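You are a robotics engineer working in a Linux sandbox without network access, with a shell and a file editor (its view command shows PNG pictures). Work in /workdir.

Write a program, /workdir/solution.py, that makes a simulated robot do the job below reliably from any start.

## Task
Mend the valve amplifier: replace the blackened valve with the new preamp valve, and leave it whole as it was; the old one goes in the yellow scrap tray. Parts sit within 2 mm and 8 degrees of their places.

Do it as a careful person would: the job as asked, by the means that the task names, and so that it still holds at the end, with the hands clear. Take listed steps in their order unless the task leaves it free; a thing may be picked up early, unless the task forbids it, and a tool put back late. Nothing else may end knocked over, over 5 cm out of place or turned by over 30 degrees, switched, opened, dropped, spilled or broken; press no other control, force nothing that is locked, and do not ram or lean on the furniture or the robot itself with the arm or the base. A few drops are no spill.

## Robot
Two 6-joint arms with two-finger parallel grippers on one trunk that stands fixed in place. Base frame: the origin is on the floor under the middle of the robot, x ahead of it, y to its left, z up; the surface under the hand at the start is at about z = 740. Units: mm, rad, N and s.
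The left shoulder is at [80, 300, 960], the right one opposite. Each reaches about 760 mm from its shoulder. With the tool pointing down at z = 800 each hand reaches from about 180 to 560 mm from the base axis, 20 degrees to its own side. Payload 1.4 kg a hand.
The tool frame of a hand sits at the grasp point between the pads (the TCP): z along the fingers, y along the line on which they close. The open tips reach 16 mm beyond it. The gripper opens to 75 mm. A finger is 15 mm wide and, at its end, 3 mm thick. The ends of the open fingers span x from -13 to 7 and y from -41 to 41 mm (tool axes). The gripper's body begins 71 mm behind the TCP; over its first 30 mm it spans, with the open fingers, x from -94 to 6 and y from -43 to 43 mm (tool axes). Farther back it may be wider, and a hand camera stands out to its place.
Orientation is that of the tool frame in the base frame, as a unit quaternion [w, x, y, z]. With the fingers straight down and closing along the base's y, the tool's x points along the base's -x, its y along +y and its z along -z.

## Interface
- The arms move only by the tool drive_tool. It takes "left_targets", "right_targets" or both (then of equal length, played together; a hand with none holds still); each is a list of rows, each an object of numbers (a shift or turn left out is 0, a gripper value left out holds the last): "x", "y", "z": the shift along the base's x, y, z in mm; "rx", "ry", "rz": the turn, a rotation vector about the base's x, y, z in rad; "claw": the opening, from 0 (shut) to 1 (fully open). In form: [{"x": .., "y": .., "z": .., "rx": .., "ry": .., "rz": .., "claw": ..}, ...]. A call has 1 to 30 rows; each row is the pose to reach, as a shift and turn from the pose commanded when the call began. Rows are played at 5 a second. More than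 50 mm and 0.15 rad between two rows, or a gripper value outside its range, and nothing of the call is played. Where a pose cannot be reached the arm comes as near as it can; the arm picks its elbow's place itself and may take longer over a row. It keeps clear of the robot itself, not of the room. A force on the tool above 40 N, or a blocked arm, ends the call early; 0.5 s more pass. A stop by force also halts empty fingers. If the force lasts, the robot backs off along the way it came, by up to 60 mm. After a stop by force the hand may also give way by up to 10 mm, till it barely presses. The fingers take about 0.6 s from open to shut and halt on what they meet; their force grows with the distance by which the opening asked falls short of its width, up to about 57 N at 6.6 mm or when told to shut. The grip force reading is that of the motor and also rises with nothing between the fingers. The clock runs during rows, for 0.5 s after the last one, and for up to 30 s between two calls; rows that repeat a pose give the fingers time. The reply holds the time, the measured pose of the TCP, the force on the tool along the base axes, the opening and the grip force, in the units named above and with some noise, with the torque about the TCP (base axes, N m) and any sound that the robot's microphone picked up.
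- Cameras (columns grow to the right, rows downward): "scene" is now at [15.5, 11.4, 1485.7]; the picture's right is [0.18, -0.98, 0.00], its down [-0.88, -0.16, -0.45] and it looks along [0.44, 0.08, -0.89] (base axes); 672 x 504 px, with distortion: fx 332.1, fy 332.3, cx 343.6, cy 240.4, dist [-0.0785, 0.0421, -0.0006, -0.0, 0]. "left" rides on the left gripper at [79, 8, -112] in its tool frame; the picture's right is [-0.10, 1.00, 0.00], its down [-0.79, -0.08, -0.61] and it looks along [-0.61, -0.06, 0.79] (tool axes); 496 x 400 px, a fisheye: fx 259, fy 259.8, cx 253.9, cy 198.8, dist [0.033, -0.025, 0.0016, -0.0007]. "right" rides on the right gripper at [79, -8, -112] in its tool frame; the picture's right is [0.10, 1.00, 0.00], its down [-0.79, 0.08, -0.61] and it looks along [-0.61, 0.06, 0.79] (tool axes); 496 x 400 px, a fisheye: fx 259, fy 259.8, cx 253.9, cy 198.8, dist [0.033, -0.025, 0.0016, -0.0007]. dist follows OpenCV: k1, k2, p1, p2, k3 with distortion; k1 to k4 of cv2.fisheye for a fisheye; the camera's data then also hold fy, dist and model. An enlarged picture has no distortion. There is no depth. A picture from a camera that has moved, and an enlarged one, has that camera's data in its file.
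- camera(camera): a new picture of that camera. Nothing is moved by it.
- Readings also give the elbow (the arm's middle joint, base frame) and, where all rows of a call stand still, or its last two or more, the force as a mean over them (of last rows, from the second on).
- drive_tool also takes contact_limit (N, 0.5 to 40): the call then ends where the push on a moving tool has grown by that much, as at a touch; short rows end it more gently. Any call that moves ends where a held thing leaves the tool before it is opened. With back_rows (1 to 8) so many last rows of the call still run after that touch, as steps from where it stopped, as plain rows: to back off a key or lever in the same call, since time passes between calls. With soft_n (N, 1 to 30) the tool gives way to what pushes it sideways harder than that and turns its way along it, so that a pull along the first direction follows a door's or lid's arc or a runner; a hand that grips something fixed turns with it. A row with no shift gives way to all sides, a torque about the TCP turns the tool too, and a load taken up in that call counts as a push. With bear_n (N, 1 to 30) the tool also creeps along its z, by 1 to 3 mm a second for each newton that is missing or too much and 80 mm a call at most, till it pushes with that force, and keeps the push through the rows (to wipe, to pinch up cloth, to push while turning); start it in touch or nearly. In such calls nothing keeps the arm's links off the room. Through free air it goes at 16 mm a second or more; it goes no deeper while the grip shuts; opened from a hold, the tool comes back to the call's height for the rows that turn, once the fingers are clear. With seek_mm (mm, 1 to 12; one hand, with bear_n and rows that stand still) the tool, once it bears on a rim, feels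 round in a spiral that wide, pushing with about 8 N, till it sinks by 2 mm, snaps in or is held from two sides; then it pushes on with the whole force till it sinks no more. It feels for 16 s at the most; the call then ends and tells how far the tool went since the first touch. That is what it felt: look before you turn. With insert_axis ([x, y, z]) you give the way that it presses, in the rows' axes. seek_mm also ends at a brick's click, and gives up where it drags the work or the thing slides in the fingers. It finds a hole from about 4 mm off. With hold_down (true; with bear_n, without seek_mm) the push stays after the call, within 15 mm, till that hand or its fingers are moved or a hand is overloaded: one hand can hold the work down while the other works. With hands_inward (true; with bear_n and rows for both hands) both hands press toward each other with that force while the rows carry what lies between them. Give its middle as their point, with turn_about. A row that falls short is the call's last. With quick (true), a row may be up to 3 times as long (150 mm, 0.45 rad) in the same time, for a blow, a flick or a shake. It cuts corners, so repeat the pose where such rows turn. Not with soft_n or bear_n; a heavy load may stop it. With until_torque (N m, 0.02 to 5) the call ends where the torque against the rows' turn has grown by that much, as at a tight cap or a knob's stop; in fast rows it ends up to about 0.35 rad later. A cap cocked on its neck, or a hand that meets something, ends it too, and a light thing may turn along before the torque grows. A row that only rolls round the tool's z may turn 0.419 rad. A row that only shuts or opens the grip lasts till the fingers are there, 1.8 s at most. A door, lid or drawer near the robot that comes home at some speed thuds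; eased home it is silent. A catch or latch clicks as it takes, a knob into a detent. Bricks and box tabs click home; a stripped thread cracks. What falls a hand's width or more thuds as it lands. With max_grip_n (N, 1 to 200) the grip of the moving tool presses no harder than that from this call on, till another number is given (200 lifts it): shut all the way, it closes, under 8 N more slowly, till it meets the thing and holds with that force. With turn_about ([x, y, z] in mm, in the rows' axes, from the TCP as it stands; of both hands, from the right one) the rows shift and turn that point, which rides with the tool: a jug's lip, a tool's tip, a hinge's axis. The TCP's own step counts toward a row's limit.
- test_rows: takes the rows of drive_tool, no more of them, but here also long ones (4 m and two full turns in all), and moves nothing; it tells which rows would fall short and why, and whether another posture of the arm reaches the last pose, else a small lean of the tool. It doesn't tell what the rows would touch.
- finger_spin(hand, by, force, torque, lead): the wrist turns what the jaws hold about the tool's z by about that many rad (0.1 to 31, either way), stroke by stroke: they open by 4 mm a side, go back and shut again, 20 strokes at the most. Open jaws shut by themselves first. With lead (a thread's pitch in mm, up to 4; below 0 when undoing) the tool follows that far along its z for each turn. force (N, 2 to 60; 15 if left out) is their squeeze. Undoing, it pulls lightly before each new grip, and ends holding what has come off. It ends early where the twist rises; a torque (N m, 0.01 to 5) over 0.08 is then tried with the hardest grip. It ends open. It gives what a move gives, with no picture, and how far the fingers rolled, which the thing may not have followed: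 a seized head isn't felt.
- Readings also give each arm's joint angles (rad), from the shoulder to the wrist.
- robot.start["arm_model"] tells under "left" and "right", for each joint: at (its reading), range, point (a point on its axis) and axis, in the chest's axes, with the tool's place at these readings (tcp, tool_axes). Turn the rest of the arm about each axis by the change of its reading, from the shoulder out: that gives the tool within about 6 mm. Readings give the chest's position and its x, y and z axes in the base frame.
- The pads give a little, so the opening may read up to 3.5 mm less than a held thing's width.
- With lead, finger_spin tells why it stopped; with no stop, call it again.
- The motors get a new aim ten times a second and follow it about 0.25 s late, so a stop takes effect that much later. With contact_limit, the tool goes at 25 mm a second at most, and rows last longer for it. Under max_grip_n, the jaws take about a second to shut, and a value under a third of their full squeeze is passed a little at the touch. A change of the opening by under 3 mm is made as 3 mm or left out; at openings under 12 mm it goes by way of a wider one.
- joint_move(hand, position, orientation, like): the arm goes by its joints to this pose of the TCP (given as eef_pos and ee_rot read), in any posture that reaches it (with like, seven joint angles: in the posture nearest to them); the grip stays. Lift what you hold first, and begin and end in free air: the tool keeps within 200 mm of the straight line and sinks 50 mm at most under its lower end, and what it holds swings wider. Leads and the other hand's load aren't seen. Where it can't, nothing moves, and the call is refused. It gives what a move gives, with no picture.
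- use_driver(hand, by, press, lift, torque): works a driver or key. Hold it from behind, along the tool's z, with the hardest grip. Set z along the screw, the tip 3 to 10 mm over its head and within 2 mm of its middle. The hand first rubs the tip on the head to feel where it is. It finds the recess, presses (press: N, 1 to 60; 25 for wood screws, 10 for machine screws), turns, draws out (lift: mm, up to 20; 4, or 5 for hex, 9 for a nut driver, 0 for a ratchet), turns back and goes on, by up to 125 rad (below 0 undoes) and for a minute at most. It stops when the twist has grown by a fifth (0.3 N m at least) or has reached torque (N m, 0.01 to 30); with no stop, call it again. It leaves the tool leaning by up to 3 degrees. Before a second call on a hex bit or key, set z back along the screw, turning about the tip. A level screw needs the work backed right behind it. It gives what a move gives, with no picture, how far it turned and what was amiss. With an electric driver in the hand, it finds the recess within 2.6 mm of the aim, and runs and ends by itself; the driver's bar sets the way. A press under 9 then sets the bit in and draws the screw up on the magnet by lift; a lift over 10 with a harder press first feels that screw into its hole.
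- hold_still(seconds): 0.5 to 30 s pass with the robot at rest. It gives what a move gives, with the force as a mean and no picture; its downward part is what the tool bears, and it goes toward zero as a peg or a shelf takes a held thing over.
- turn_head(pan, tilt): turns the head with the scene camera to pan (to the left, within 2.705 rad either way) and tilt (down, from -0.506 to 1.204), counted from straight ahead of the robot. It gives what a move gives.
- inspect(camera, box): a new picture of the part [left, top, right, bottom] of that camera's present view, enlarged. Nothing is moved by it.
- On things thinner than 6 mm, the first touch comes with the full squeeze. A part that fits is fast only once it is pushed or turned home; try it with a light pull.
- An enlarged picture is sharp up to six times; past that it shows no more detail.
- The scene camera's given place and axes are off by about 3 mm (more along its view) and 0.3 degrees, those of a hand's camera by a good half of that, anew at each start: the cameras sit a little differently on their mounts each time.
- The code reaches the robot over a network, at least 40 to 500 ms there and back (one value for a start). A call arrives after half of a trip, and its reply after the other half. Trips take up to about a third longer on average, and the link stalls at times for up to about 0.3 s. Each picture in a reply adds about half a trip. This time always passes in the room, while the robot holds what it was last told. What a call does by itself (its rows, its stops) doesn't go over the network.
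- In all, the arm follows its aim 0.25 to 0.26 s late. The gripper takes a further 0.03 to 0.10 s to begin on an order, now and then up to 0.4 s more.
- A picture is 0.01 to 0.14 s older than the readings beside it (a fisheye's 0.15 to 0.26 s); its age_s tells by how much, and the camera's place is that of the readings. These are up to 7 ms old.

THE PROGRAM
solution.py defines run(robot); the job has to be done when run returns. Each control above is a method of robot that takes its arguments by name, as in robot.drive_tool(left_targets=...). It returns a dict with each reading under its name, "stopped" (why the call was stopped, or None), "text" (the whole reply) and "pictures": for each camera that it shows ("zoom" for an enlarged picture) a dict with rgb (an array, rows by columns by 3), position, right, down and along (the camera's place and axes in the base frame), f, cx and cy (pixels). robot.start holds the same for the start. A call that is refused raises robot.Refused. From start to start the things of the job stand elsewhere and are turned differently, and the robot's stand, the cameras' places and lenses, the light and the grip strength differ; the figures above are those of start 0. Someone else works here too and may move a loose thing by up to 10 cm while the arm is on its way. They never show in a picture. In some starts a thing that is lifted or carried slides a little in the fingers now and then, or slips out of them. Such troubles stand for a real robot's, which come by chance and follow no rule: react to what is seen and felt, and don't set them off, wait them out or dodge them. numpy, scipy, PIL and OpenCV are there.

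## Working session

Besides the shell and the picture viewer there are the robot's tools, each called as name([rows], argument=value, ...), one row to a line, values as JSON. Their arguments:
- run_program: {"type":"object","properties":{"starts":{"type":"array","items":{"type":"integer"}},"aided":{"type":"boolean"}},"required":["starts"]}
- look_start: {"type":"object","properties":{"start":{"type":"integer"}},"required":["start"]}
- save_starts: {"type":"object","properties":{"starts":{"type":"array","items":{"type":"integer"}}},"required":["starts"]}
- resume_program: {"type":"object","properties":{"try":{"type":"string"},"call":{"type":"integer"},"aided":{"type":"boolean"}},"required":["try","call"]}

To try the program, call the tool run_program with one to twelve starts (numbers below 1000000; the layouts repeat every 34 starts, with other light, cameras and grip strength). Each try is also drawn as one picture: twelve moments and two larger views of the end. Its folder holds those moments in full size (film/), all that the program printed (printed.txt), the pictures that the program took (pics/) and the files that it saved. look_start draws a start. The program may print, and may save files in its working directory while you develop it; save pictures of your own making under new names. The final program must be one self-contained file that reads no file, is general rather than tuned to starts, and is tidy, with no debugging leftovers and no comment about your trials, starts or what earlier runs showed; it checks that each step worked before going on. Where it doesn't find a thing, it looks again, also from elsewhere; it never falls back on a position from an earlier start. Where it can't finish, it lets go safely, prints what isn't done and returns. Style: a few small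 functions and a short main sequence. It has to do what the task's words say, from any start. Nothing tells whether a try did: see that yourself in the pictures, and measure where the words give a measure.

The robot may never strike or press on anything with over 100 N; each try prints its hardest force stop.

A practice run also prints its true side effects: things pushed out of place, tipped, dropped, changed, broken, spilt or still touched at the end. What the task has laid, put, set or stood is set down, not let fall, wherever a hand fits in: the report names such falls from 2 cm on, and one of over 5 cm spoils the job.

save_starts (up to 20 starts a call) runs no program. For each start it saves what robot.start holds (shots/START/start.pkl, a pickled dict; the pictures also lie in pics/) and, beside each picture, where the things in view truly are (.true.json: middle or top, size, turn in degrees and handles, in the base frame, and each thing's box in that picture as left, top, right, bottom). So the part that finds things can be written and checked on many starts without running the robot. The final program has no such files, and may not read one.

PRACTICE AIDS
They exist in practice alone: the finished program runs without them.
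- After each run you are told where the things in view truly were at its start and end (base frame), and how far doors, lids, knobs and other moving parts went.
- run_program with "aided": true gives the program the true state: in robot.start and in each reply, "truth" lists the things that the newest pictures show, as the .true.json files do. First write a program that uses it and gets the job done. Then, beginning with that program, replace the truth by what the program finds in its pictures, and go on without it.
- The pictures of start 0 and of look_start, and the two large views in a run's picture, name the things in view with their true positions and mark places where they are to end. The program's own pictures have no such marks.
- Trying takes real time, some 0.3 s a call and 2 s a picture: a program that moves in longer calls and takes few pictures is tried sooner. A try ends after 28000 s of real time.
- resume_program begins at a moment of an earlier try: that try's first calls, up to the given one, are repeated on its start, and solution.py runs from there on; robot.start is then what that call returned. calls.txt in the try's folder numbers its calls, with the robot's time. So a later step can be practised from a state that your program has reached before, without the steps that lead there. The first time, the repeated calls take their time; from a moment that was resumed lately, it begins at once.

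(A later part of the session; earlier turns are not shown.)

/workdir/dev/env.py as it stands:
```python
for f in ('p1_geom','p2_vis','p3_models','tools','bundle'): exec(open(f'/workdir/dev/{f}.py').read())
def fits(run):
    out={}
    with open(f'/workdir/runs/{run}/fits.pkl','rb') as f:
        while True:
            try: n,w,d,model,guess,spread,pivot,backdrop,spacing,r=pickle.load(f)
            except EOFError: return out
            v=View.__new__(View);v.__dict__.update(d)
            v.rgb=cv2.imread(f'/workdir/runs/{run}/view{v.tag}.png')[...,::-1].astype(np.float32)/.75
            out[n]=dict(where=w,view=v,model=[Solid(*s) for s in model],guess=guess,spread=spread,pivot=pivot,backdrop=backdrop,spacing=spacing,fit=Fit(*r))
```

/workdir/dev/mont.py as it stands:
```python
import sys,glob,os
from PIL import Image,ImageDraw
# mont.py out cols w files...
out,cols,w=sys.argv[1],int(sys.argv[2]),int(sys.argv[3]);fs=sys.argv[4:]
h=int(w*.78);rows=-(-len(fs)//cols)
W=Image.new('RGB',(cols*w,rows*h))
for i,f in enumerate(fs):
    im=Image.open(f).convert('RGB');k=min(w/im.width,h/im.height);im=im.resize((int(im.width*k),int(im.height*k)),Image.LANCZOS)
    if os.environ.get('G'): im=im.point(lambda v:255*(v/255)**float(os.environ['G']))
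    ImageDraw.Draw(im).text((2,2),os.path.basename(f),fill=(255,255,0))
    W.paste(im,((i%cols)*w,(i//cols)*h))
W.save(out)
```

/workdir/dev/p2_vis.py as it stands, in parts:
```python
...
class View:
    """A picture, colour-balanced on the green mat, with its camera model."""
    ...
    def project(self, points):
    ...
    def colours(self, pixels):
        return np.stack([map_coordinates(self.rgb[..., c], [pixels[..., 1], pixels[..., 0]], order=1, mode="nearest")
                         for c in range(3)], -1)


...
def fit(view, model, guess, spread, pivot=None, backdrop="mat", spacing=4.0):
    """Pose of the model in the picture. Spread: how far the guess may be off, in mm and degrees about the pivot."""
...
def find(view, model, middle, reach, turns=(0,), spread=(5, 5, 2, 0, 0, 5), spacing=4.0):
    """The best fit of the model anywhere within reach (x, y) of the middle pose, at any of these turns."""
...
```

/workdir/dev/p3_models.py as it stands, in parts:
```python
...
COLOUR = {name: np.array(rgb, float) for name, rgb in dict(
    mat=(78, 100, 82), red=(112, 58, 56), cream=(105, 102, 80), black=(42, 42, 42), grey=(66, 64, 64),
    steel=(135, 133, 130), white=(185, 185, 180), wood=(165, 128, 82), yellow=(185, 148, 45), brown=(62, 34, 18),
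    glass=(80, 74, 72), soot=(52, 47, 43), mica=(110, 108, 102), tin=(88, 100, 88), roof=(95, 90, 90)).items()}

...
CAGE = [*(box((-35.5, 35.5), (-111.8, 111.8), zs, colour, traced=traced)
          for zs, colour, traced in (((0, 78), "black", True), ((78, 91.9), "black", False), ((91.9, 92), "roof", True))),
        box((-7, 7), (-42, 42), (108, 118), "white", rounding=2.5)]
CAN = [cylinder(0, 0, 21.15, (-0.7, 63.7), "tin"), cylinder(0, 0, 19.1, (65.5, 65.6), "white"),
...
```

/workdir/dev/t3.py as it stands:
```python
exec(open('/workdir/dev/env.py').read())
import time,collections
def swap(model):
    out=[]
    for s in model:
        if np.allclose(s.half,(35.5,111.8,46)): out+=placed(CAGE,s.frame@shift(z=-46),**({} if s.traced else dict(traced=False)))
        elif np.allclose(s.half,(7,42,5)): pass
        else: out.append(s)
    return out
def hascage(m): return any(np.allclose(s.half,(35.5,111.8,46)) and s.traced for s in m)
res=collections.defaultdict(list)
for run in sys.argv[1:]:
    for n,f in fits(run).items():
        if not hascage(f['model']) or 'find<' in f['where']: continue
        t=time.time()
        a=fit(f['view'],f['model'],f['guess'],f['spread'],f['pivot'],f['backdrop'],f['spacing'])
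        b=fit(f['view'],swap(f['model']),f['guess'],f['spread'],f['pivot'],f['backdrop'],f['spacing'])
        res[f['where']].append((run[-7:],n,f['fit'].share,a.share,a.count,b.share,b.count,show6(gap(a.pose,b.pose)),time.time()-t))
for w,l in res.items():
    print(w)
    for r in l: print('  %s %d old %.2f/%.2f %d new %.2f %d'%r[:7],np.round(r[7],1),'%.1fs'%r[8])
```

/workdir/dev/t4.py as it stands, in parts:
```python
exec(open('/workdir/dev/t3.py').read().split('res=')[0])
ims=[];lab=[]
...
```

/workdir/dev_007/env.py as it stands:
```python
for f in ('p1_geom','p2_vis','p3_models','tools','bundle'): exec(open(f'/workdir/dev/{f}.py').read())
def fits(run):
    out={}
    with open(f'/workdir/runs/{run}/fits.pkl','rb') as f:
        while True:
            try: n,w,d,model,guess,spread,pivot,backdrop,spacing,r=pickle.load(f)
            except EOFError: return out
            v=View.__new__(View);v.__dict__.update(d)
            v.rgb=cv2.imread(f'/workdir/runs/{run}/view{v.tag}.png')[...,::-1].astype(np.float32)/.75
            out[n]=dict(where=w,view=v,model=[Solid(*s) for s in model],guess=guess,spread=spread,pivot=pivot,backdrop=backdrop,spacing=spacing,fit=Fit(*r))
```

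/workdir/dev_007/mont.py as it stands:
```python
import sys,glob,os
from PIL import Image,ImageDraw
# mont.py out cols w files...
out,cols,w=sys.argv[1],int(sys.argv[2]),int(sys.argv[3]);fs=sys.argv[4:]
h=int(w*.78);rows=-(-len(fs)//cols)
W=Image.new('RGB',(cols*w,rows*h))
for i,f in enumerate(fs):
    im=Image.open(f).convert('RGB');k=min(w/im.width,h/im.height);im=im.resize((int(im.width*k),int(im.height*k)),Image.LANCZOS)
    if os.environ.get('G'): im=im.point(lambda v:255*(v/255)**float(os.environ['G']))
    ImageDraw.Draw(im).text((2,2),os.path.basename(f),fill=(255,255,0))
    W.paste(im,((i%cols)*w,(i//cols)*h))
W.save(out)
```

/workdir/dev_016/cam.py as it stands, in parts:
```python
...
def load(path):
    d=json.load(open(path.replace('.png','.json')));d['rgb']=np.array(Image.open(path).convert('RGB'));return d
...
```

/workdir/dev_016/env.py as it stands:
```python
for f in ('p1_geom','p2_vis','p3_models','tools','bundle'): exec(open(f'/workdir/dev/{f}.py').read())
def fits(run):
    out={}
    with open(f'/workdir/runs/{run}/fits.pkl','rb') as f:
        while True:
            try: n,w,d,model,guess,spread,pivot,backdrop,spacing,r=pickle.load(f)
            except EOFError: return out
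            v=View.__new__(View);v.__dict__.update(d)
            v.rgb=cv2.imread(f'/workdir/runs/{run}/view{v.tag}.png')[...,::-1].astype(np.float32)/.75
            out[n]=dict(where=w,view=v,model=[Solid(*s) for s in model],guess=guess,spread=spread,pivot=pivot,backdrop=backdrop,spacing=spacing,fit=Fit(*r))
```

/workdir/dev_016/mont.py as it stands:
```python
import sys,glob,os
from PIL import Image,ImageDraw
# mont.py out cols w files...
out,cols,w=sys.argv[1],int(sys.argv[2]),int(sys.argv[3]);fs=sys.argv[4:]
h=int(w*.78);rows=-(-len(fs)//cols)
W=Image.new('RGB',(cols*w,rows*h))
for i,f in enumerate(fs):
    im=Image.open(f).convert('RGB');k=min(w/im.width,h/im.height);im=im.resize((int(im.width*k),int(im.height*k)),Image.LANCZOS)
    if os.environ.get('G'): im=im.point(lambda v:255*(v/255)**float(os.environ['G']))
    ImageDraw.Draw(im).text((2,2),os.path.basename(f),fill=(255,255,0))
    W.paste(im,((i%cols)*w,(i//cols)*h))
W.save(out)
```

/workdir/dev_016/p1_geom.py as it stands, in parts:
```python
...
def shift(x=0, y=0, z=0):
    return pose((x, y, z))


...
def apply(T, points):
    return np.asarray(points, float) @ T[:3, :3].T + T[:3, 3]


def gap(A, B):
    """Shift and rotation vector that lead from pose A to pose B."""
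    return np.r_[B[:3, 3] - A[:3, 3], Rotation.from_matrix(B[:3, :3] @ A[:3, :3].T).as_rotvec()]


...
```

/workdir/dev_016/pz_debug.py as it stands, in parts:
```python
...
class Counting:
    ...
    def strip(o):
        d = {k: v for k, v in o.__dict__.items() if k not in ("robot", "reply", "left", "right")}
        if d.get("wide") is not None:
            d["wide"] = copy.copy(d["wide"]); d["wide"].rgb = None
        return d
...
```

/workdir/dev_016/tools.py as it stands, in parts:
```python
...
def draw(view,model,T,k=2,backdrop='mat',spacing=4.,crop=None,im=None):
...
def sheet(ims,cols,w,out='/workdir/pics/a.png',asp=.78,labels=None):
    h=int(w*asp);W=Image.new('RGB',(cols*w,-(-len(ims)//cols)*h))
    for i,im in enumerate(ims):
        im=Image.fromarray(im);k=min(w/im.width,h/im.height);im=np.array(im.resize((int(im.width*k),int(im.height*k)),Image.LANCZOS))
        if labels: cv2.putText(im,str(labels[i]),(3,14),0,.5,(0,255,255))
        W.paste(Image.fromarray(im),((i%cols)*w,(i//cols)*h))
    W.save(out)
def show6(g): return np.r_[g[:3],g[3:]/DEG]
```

View /workdir/pics/a.png

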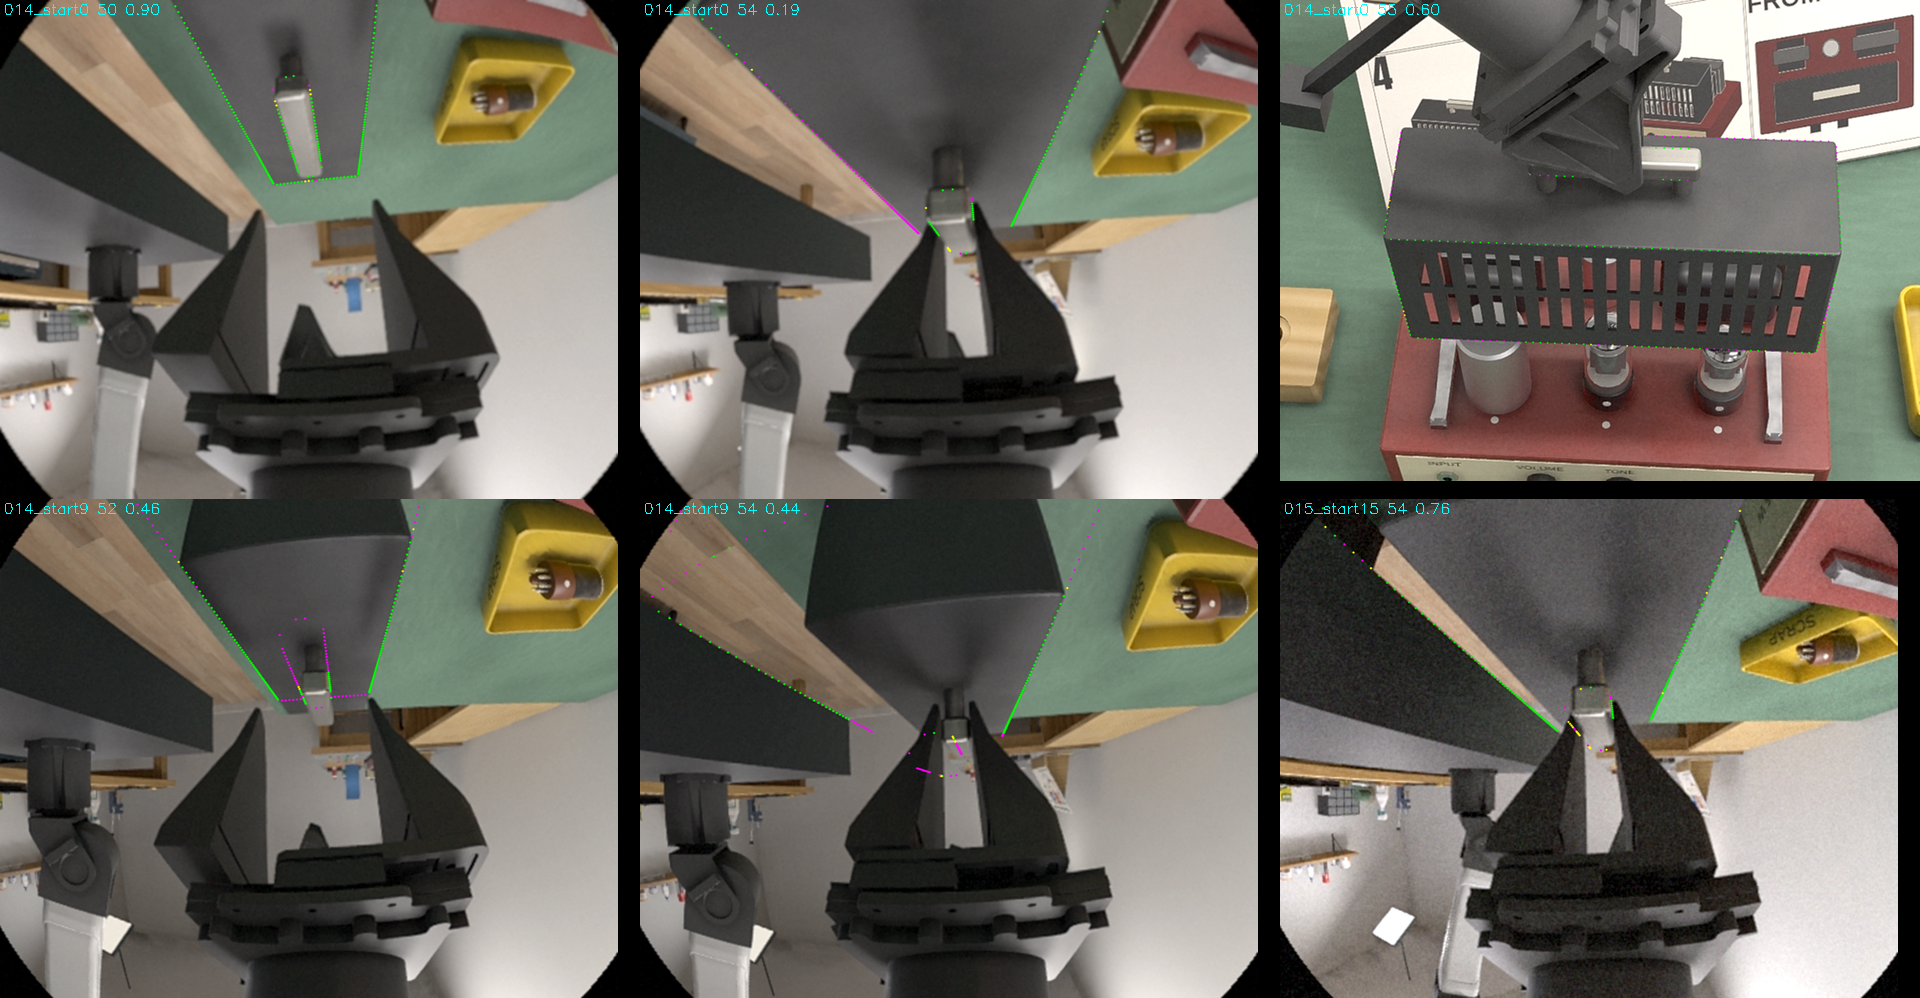

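```bash
cd /workdir && cat > dev/t5.py <<'E'
exec(open('/workdir/dev/t3.py').read().split('res=')[0])
runs=[r for r in sorted(os.listdir('/workdir/runs')) if r[:3] in('014','015')]
res=collections.defaultdict(lambda:collections.defaultdict(list))
base=list(CAGE)
for run in runs:
    k=collections.Counter()
    for n,f in fits(run).items():
        if not hascage(f['model']) or 'find<find' in f['where']: continue
        k[f['where']]+=1
        if k[f['where']]>3: continue
        if run in('014_start9','015_start15') and 'cage_on' in f['where']: continue
        w=f['where']+(str(k[f['where']]) if 'see<' in f['where'] or 'take<' in f['where'] else '')
        for roof,h in((60,'steel'),(75,'steel'),(75,'white'),(92,'white')):
            CAGE[:]=base;CAGE[2]=base[2]._replace(colour=np.array([roof*1.04,roof,roof]));CAGE[3]=base[3]._replace(colour=COLOUR[h])
            res[w][roof,h].append(fit(f['view'],swap(f['model']),f['guess'],f['spread'],f['pivot'],f['backdrop'],f['spacing']).share)
for w,d in res.items():
    print(w)
    for k,l in d.items(): print('   ',k,len(l),np.percentile(l,[0,10,25,50,100]))
E
python3 dev/t5.py
```

```text
find_amplifier
    (60, 'steel') 24 [0.71 0.8  0.85 0.91 0.97]
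    (75, 'steel') 24 [0.72 0.81 0.85 0.9  0.97]
    (75, 'white') 24 [0.72 0.81 0.85 0.91 0.97]
    (92, 'white') 24 [0.77 0.81 0.86 0.9  0.95]
anchor<cage_off
    (60, 'steel') 24 [0.66 0.69 0.7  0.72 0.84]
    (75, 'steel') 24 [0.59 0.62 0.64 0.67 0.79]
    (75, 'white') 24 [0.59 0.62 0.63 0.67 0.79]
    (92, 'white') 24 [0.61 0.63 0.64 0.68 0.8 ]
anchor<take<take_off<cage_off1
    (60, 'steel') 24 [0.58 0.68 0.7  0.71 0.75]
    (75, 'steel') 24 [0.42 0.58 0.59 0.61 0.72]
    (75, 'white') 24 [0.42 0.58 0.59 0.61 0.72]
    (92, 'white') 24 [0.49 0.61 0.63 0.65 0.69]
anchor<take<take_off<cage_off2
    (60, 'steel') 24 [0.66 0.73 0.74 0.77 0.88]
    (75, 'steel') 24 [0.58 0.71 0.72 0.76 0.84]
    (75, 'white') 24 [0.57 0.69 0.71 0.76 0.84]
    (92, 'white') 24 [0.59 0.73 0.75 0.78 0.87]
anchor<take<take_off<cage_off3
    (60, 'steel') 24 [0.65 0.67 0.69 0.71 0.78]
    (75, 'steel') 24 [0.65 0.66 0.69 0.71 0.78]
    (75, 'white') 24 [0.65 0.66 0.69 0.71 0.78]
    (92, 'white') 24 [0.63 0.64 0.67 0.73 0.79]
find<cage_on
    (60, 'steel') 51 [0.68 0.75 0.78 0.81 0.88]
    (75, 'steel') 51 [0.75 0.82 0.86 0.89 0.91]
    (75, 'white') 51 [0.75 0.82 0.86 0.89 0.91]
    (92, 'white') 51 [0.78 0.83 0.87 0.9  0.91]
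see<take<cage_on1
    (60, 'steel') 17 [0.79 0.81 0.81 0.82 0.94]
    (75, 'steel') 17 [0.79 0.81 0.81 0.82 0.96]
    (75, 'white') 17 [0.79 0.8  0.81 0.82 0.96]
    (92, 'white') 17 [0.78 0.8  0.81 0.81 0.95]
see<take<cage_on2
    (60, 'steel') 17 [0.67 0.78 0.81 0.82 0.98]
    (75, 'steel') 17 [0.81 0.81 0.82 0.83 0.98]
    (75, 'white') 17 [0.79 0.8  0.81 0.82 0.97]
    (92, 'white') 17 [0.8  0.81 0.81 0.82 0.97]
see<take<cage_on3
    (60, 'steel') 17 [0.12 0.2  0.33 0.42 0.84]
    (75, 'steel') 17 [0.1  0.12 0.14 0.21 0.86]
    (75, 'white') 17 [0.11 0.13 0.15 0.21 0.86]
    (92, 'white') 17 [0.12 0.13 0.15 0.49 0.86]
see_load<cage_on
    (60, 'steel') 35 [0.51 0.69 0.72 0.77 0.88]
    (75, 'steel') 35 [0.44 0.52 0.65 0.69 0.77]
    (75, 'white') 35 [0.44 0.52 0.65 0.68 0.76]
    (92, 'white') 35 [0.41 0.51 0.67 0.69 0.79]
see_load<seat<cage_on
    (60, 'steel') 16 [0.79 0.85 0.86 0.89 0.94]
    (75, 'steel') 16 [0.74 0.77 0.86 0.88 0.94]
    (75, 'white') 16 [0.74 0.77 0.86 0.89 0.93]
    (92, 'white') 16 [0.73 0.76 0.79 0.85 0.91]
cage_on
    (60, 'steel') 16 [0.88 0.89 0.91 0.93 0.99]
    (75, 'steel') 16 [0.89 0.9  0.91 0.93 0.99]
    (75, 'white') 16 [0.89 0.9  0.91 0.93 0.98]
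    (92, 'white') 16 [0.88 0.88 0.9  0.92 0.95]
```

```bash
cd /workdir && sed -i 's/, roof=(95, 90, 90))/)/; s/"roof", True/"grey", True/; s/(108, 118), "white", rounding/(108, 118), "steel", rounding/' dev/p3_models.py && for s in 0 1 4 5 7 10 11 13 14 16 17; do echo "$s $(grep -h DROPPING runs/016_start$s/printed.txt) | $(grep truth runs/016_start$s/printed.txt | tail -n 1 | cut -c1-140) | $(ls runs/016_start$s/pics | grep -E 'scene.png|zoom.png' | tr '\n' ' ')"; done
```

```text
0 DROPPING shield can at [311.7 141.7 860.4] | {'stopped': None, 'text': "left hand would fall short: row 2, 3 (row 2: the arm would meet the robot's body; short by 24.0 mm and 0.105 rad; | 000_scene.png 007_scene.png 008_zoom.png 073_scene.png 074_zoom.png 
1 DROPPING blackened valve at [ 407.9 -196.5  837.2] | {'stopped': None, 'text': "left hand would fall short: row 2, 3 (row 2: the arm would meet the robot's body; short by 21.0 mm and 0.087 rad; | 000_scene.png 007_scene.png 008_zoom.png 083_scene.png 116_scene.png 117_zoom.png 
4 DROPPING shield can at [461.3 152.  878.9] | {'stopped': None, 'text': "left hand would fall short: row 2, 3 (row 2: the arm would meet the robot's body; short by 16.0 mm and 0.07 rad;  | 000_scene.png 007_scene.png 008_zoom.png 074_scene.png 075_zoom.png 
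5 DROPPING shield can at [303.3 189.  890.7] | {'stopped': None, 'text': "left hand would fall short: row 2, 3 (row 2: the arm would meet the robot's body; short by 11.0 mm and 0.052 rad; | 000_scene.png 007_scene.png 008_zoom.png 075_scene.png 076_zoom.png 
7 DROPPING shield can at [403.6 162.5 894.6] | {'stopped': None, 'text': "left hand would fall short: row 2, 3 (row 2: the arm would meet the robot's body; short by 18.0 mm and 0.087 rad; | 000_scene.png 007_scene.png 008_zoom.png 068_scene.png 069_zoom.png 
10 DROPPING new valve at [464.9 240.7 865. ] | {'stopped': None, 'text': "left hand would fall short: row 2, 3 (row 2: the arm would meet the robot's body; short by 24.0 mm and 0.105 rad; | 000_scene.png 007_scene.png 008_zoom.png 084_scene.png 122_scene.png 151_scene.png 152_zoom.png 
11 DROPPING new valve at [505.9 260.3 861.5] | {'stopped': None, 'text': "left hand would fall short: row 2, 3 (row 2: the arm would meet the robot's body; short by 18.0 mm and 0.087 rad; | 000_scene.png 007_scene.png 008_zoom.png 086_scene.png 121_scene.png 149_scene.png 150_zoom.png 
13 DROPPING new valve at [419.9 300.6 864. ] | {'stopped': None, 'text': "left hand would fall short: row 2, 3 (row 2: the arm would meet the robot's body; short by 16.0 mm and 0.07 rad;  | 000_scene.png 007_scene.png 008_zoom.png 082_scene.png 117_scene.png 142_scene.png 143_zoom.png 
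14 DROPPING new valve at [448.9 168.8 862.6] | {'stopped': None, 'text': "left hand would fall short: row 2, 3 (row 2: the arm would meet the robot's body; short by 22.0 mm and 0.105 rad; | 000_scene.png 007_scene.png 008_zoom.png 079_scene.png 114_scene.png 139_scene.png 140_zoom.png 
16 DROPPING blackened valve at [378.2 146.4 876.2] | {'stopped': None, 'text': "left hand would fall short: row 2, 3 (row 2: the arm would meet the robot's body; short by 18.0 mm and 0.087 rad; | 000_scene.png 007_scene.png 008_zoom.png 086_scene.png 096_scene.png 123_scene.png 124_zoom.png 
17  |       truth cage [426, 30, 861] 0 0 | 000_scene.png 007_scene.png 008_zoom.png 
```

```bash
cd /workdir && G=0.75 python3 dev/mont.py pics/a.png 3 640 runs/016_start0/pics/074_zoom.png runs/016_start1/pics/117_zoom.png runs/016_start5/pics/076_zoom.png runs/016_start7/pics/069_zoom.png runs/016_start10/pics/152_zoom.png runs/016_start11/pics/150_zoom.png runs/016_start13/pics/143_zoom.png runs/016_start14/pics/140_zoom.png runs/016_start16/pics/124_zoom.png;  for s in 0 1 5 7 10 11 13 14 16; do echo "$s $(grep '^      truth' runs/016_start$s/printed.txt | tail -n 3 | cut -c12-140| tr '\n' '|')"; done
```

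```text
0  cage [428, 30, 861] 0 0| cage [304, -135, 799] 0 0; blackened [427, 100, 824] 0 0| shield [362, 331, 760] 255 90|
1  shield [261, 190, 873] -70 1| shield [264, 189, 773] -70 0| blackened [470, -195, 773] 22 124; yellow [441, -190, 755] 0 0|
5  leaflet [706, 43, 873] 11 0| cage [291, -97, 799] 1 0; blackened [427, 150, 824] 0 0| shield [315, 240, 760] -68 90|
7  cage [293, -91, 799] 1 0; blackened [427, 150, 824] 0 0| shield [427, 150, 835] -1 0| shield [294, 102, 760] -24 90|
10  blackened [487, -222, 760] 11 93| preamp [473, 287, 784] 6 0| preamp [508, 217, 756] -50 93; stand [473, 288, 752] 6 0|
11  blackened [568, -212, 760] 12 93| preamp [525, 309, 785] 4 0; stand [524, 308, 752] 4 0| preamp [452, 241, 756] -8 93; stand [525, 309, 752] 4 0|
13  blackened [440, -197, 760] 9 93| preamp [432, 313, 785] -1 1; stand [431, 313, 752] 0 0| preamp [477, 443, 756] 85 93|
14  blackened [486, -257, 759] 12 93| preamp [477, 281, 784] 3 1; stand [477, 280, 752] 3 0| preamp [444, 164, 838] 0 0|
16  shield [256, 191, 873] -73 1| shield [264, 191, 773] -73 0| blackened [377, 150, 825] 2 0|
```

View /workdir/pics/a.png

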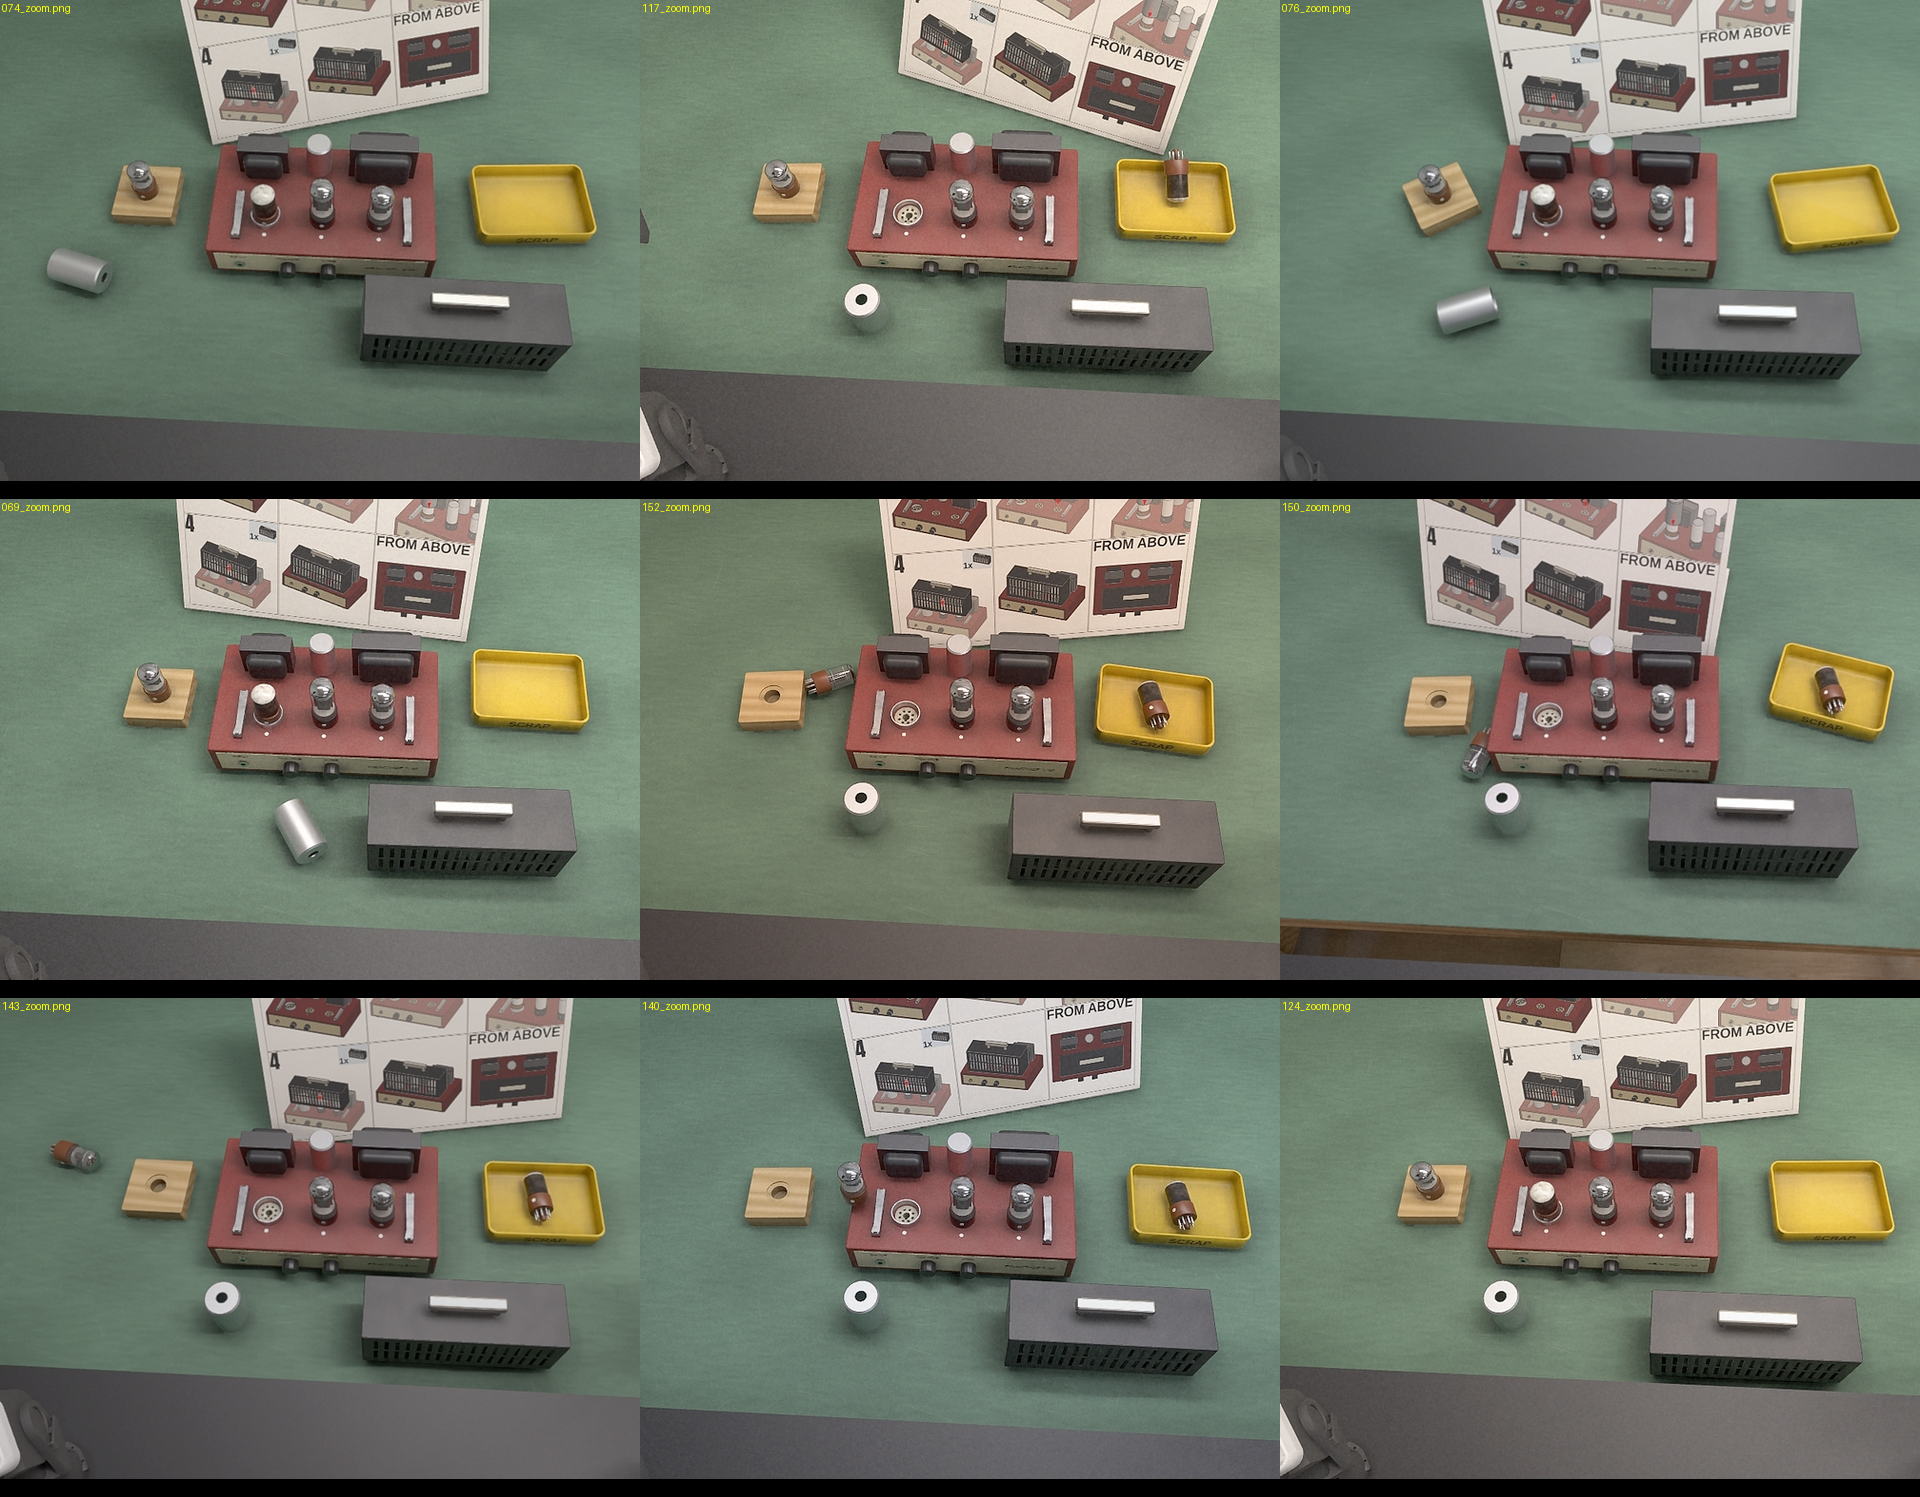

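```bash
cd /workdir && cat > dev/t6.py <<'E'
exec(open('/workdir/dev/env.py').read())
import time
def scenes(run): return sorted(glob.glob(f'/workdir/runs/{run}/pics/*_scene.png'))
def amp_of(run): return [f for f in fits(run).values() if f['where']=='find_amplifier'][0]['fit'].pose
if __name__=='__main__':
  ims=[]
  for run in '013_start2 013_start6 015_start12 015_start19 016_start8'.split():
    amp=amp_of(run);w=View(load(scenes(run)[-1]))
    for lvl,reach,x in((-62,(150,330),-110),(0,(60,100),0)):
        t=time.time();r=find(w,CAGE,amp@shift(x,-40 if lvl else 0,lvl),reach,range(-90,90,10),(5,5,5,4,4,5));print(run,lvl,show6(gap(np.eye(4),r.pose)),r.share,r.count,time.time()-t)
        ims.append(draw(w,CAGE,r.pose,3,crop=50))
  sheet(ims,4,480)
E
python3 dev/t6.py
```

```text
013_start2 -62 [513.    -2.12 732.08  -3.23  -2.21  31.66] 0.3053360759454676 99 1.6903235912322998
013_start2 0 [488.91  14.77 796.46  -0.51   5.08   1.43] 0.6233194227619072 179 0.8183536529541016
013_start6 -62 [247.92 -89.69 743.77  -0.48   0.48  -4.73] 0.669714130989936 206 1.9210124015808105
013_start6 0 [311.1   -6.57 805.64   0.51   0.82 -86.93] 0.3867565169783945 121 0.8529677391052246
015_start12 -62 [251.58 -95.6  740.42  -0.21   0.    -0.74] 0.7178965837583249 234 1.8150532245635986
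015_start12 0 [338.05  39.94 799.2    1.28  -4.9    0.53] 0.43655415215054577 143 0.8567514419555664
015_start19 -62 [287.5   -3.39 747.47   0.14  -0.09   5.94] 0.7812336302093119 232 1.9361464977264404
015_start19 0 [454.3   -8.08 815.     6.17  -5.01 -88.65] 0.2426402451657727 93 0.9630675315856934
016_start8 -62 [134.82 251.28 742.88  -0.89   0.35  -0.03] 0.03202039593045225 66 1.7938249111175537
016_start8 0 [331.26  18.08 801.13  -0.8   -2.84  -0.16] 0.4683378849444703 140 0.8644282817840576
```

```bash
cd /workdir && cat > dev/t7.py <<'E'
__name__='x';exec(open('/workdir/dev/t6.py').read())
cases={'016_start0':(362,331),'016_start5':(315,240),'016_start7':(294,102),'015_start2':(387,95),'016_start1':(470,-195),'016_start10':(508,217),'016_start11':(452,241),'016_start13':(477,443),'016_start14':(444,164),'016_start16':(377,150),'016_start8':(209,-60),'013_start2':(490,14)}
from scipy.ndimage import gaussian_filter,label
ims=[]
for run,p in cases.items():
    amp=amp_of(run);s=scenes(run);a,b=View(load(s[-2])),View(load(s[-1]))
    grid=apply(amp@shift(z=-62),np.mgrid[260:-260:-3,500:-450:-3,18:19][...,0].transpose(1,2,0))
    ca,cb=(v.colours(v.project(grid)) for v in(a,b))
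    d=np.abs(gaussian_filter(np.log((ca+12)/(cb+12)),(1,1,0)))
    d=np.log((gaussian_filter(ca,(1,1,0))+12)/(gaussian_filter(cb,(1,1,0))+12))
    m=np.linalg.norm(d-0.7*d.mean(-1,keepdims=True),axis=-1)
    ims.append(np.vstack([np.clip(cb*1.3,0,255).astype(np.uint8),np.dstack([np.clip(m*1000,0,255),255*(m>.1),np.clip(m*1000,0,255)]).astype(np.uint8)]))
sheet(ims,6,320,asp=1.1,labels=list(cases))
E
python3 dev/t7.py
```

```text
(no output)
```

View /workdir/pics/a.png

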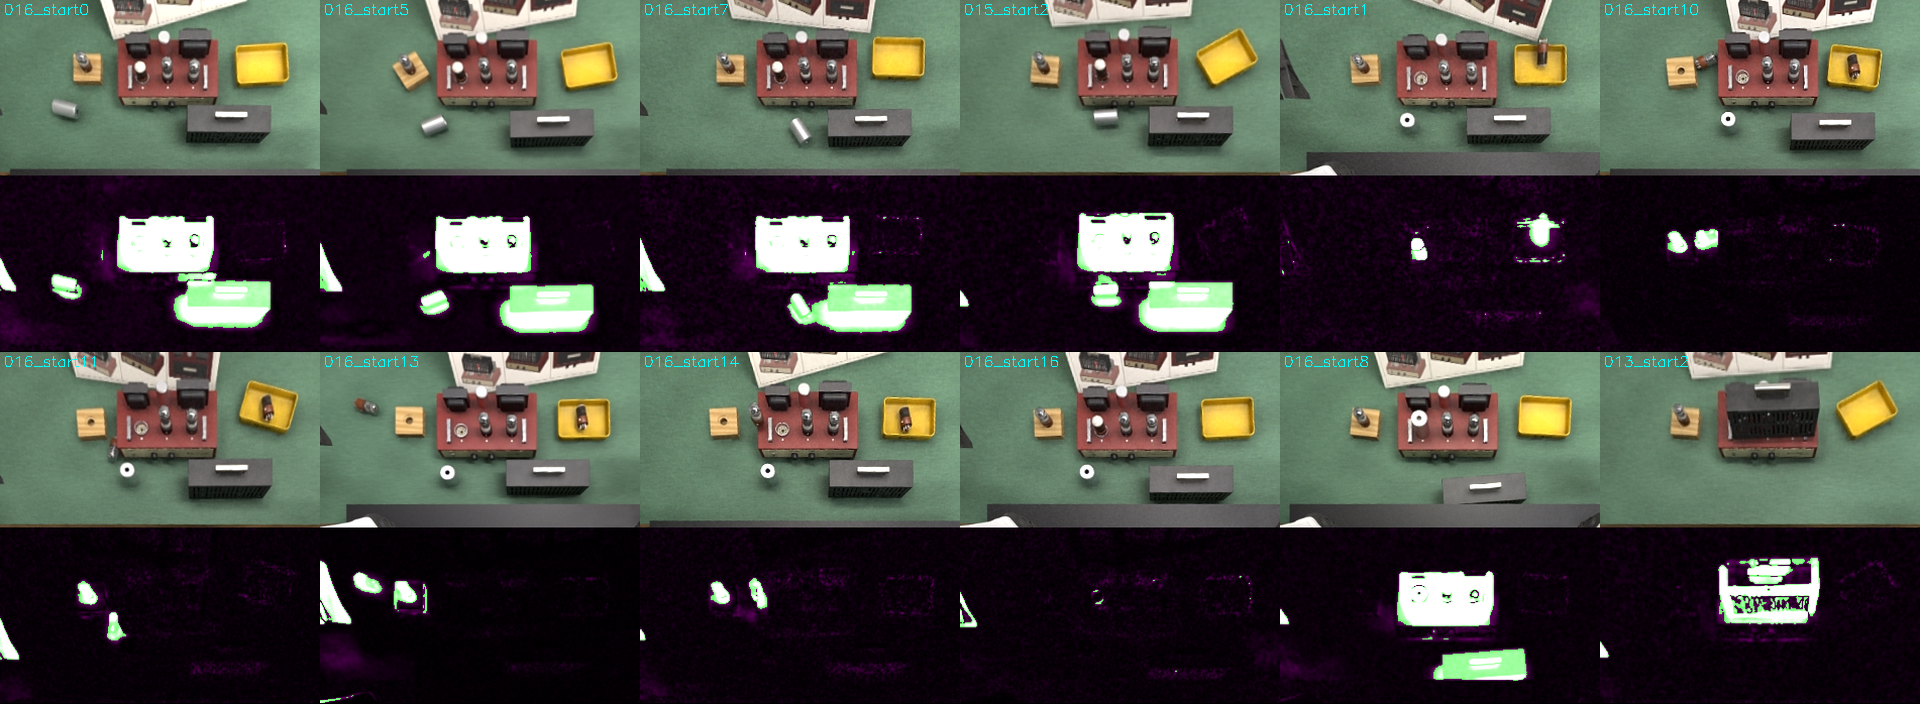

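```bash
cd /workdir && cat > dev/t8.py <<'E'
__name__='x';exec(open('/workdir/dev/t6.py').read())
cases={'016_start0':(362,331),'016_start5':(315,240),'016_start7':(294,102),'015_start2':(387,95),'016_start1':(470,-195),'016_start10':(508,217),'016_start11':(452,241),'016_start13':(477,443),'016_start14':(444,164),'016_start16':(377,150),'016_start0 ':(427,100),'016_start13 ':(440,-197)}
ims=[]
for run,p in cases.items():
    z=View(load(sorted(glob.glob(f'/workdir/runs/{run.strip()}/pics/*_zoom.png'))[-1]),View(load(scenes(run.strip())[-1])).gain)
    c=z.project((*p,830 if run in('016_start14','016_start16','016_start0 ') else 760)).astype(int)
    im=z.rgb[max(0,c[1]-45):c[1]+45,max(0,c[0]-45):c[0]+45]
    ims.append(np.clip(im*1.2,0,255).astype(np.uint8))
    print(run,z.rgb[c[1],c[0]], z.rgb[c[1]+12,c[0]], z.rgb[c[1],c[0]-12])
sheet(ims,6,300,asp=1,labels=list(cases))
E
python3 dev/t8.py
```

```text
016_start0 [140.4  140.96 135.06] [87.6  96.39 88.03] [130.8  130.12 125.41]
016_start5 [248.49 244.57 241.74] [119.23 117.39 120.34] [212.83 209.78 206.6 ]
016_start7 [244.73 247.52 248.  ] [159.9  159.41 157.  ] [117.97 119.8  114.  ]
015_start2 [224.14 228.83 234.69] [95.93 95.5  94.25] [225.03 226.13 233.75]
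016_start1 [42.8  32.67 25.62] [45.66 35.64 24.6 ] [101.78  80.2   41.  ]
016_start10 [120.9   78.49  61.21] [40.95 30.11 18.48] [117.97  73.12  55.44]
016_start11 [60.23 58.59 52.71] [145.14 147.47 143.5 ] [69.11 85.86 72.24]
016_start13 [109.69 107.41 101.58] [86.53 86.42 80.78] [103.59  59.26  37.94]
016_start14 [109.86 107.61 102.5 ] [126.34 114.13 103.53] [70.31 57.61 44.08]
016_start16 [38.51 29.59 26.28] [47.39 26.53 18.92] [84.91 55.1  52.56]
016_start0  [32.4 24.1 20.5] [76.8  51.81 41.  ] [76.8  51.81 49.44]
016_start13  [130.41  91.36  74.66] [131.62  85.19  67.31] [88.97 66.67 18.36]
```

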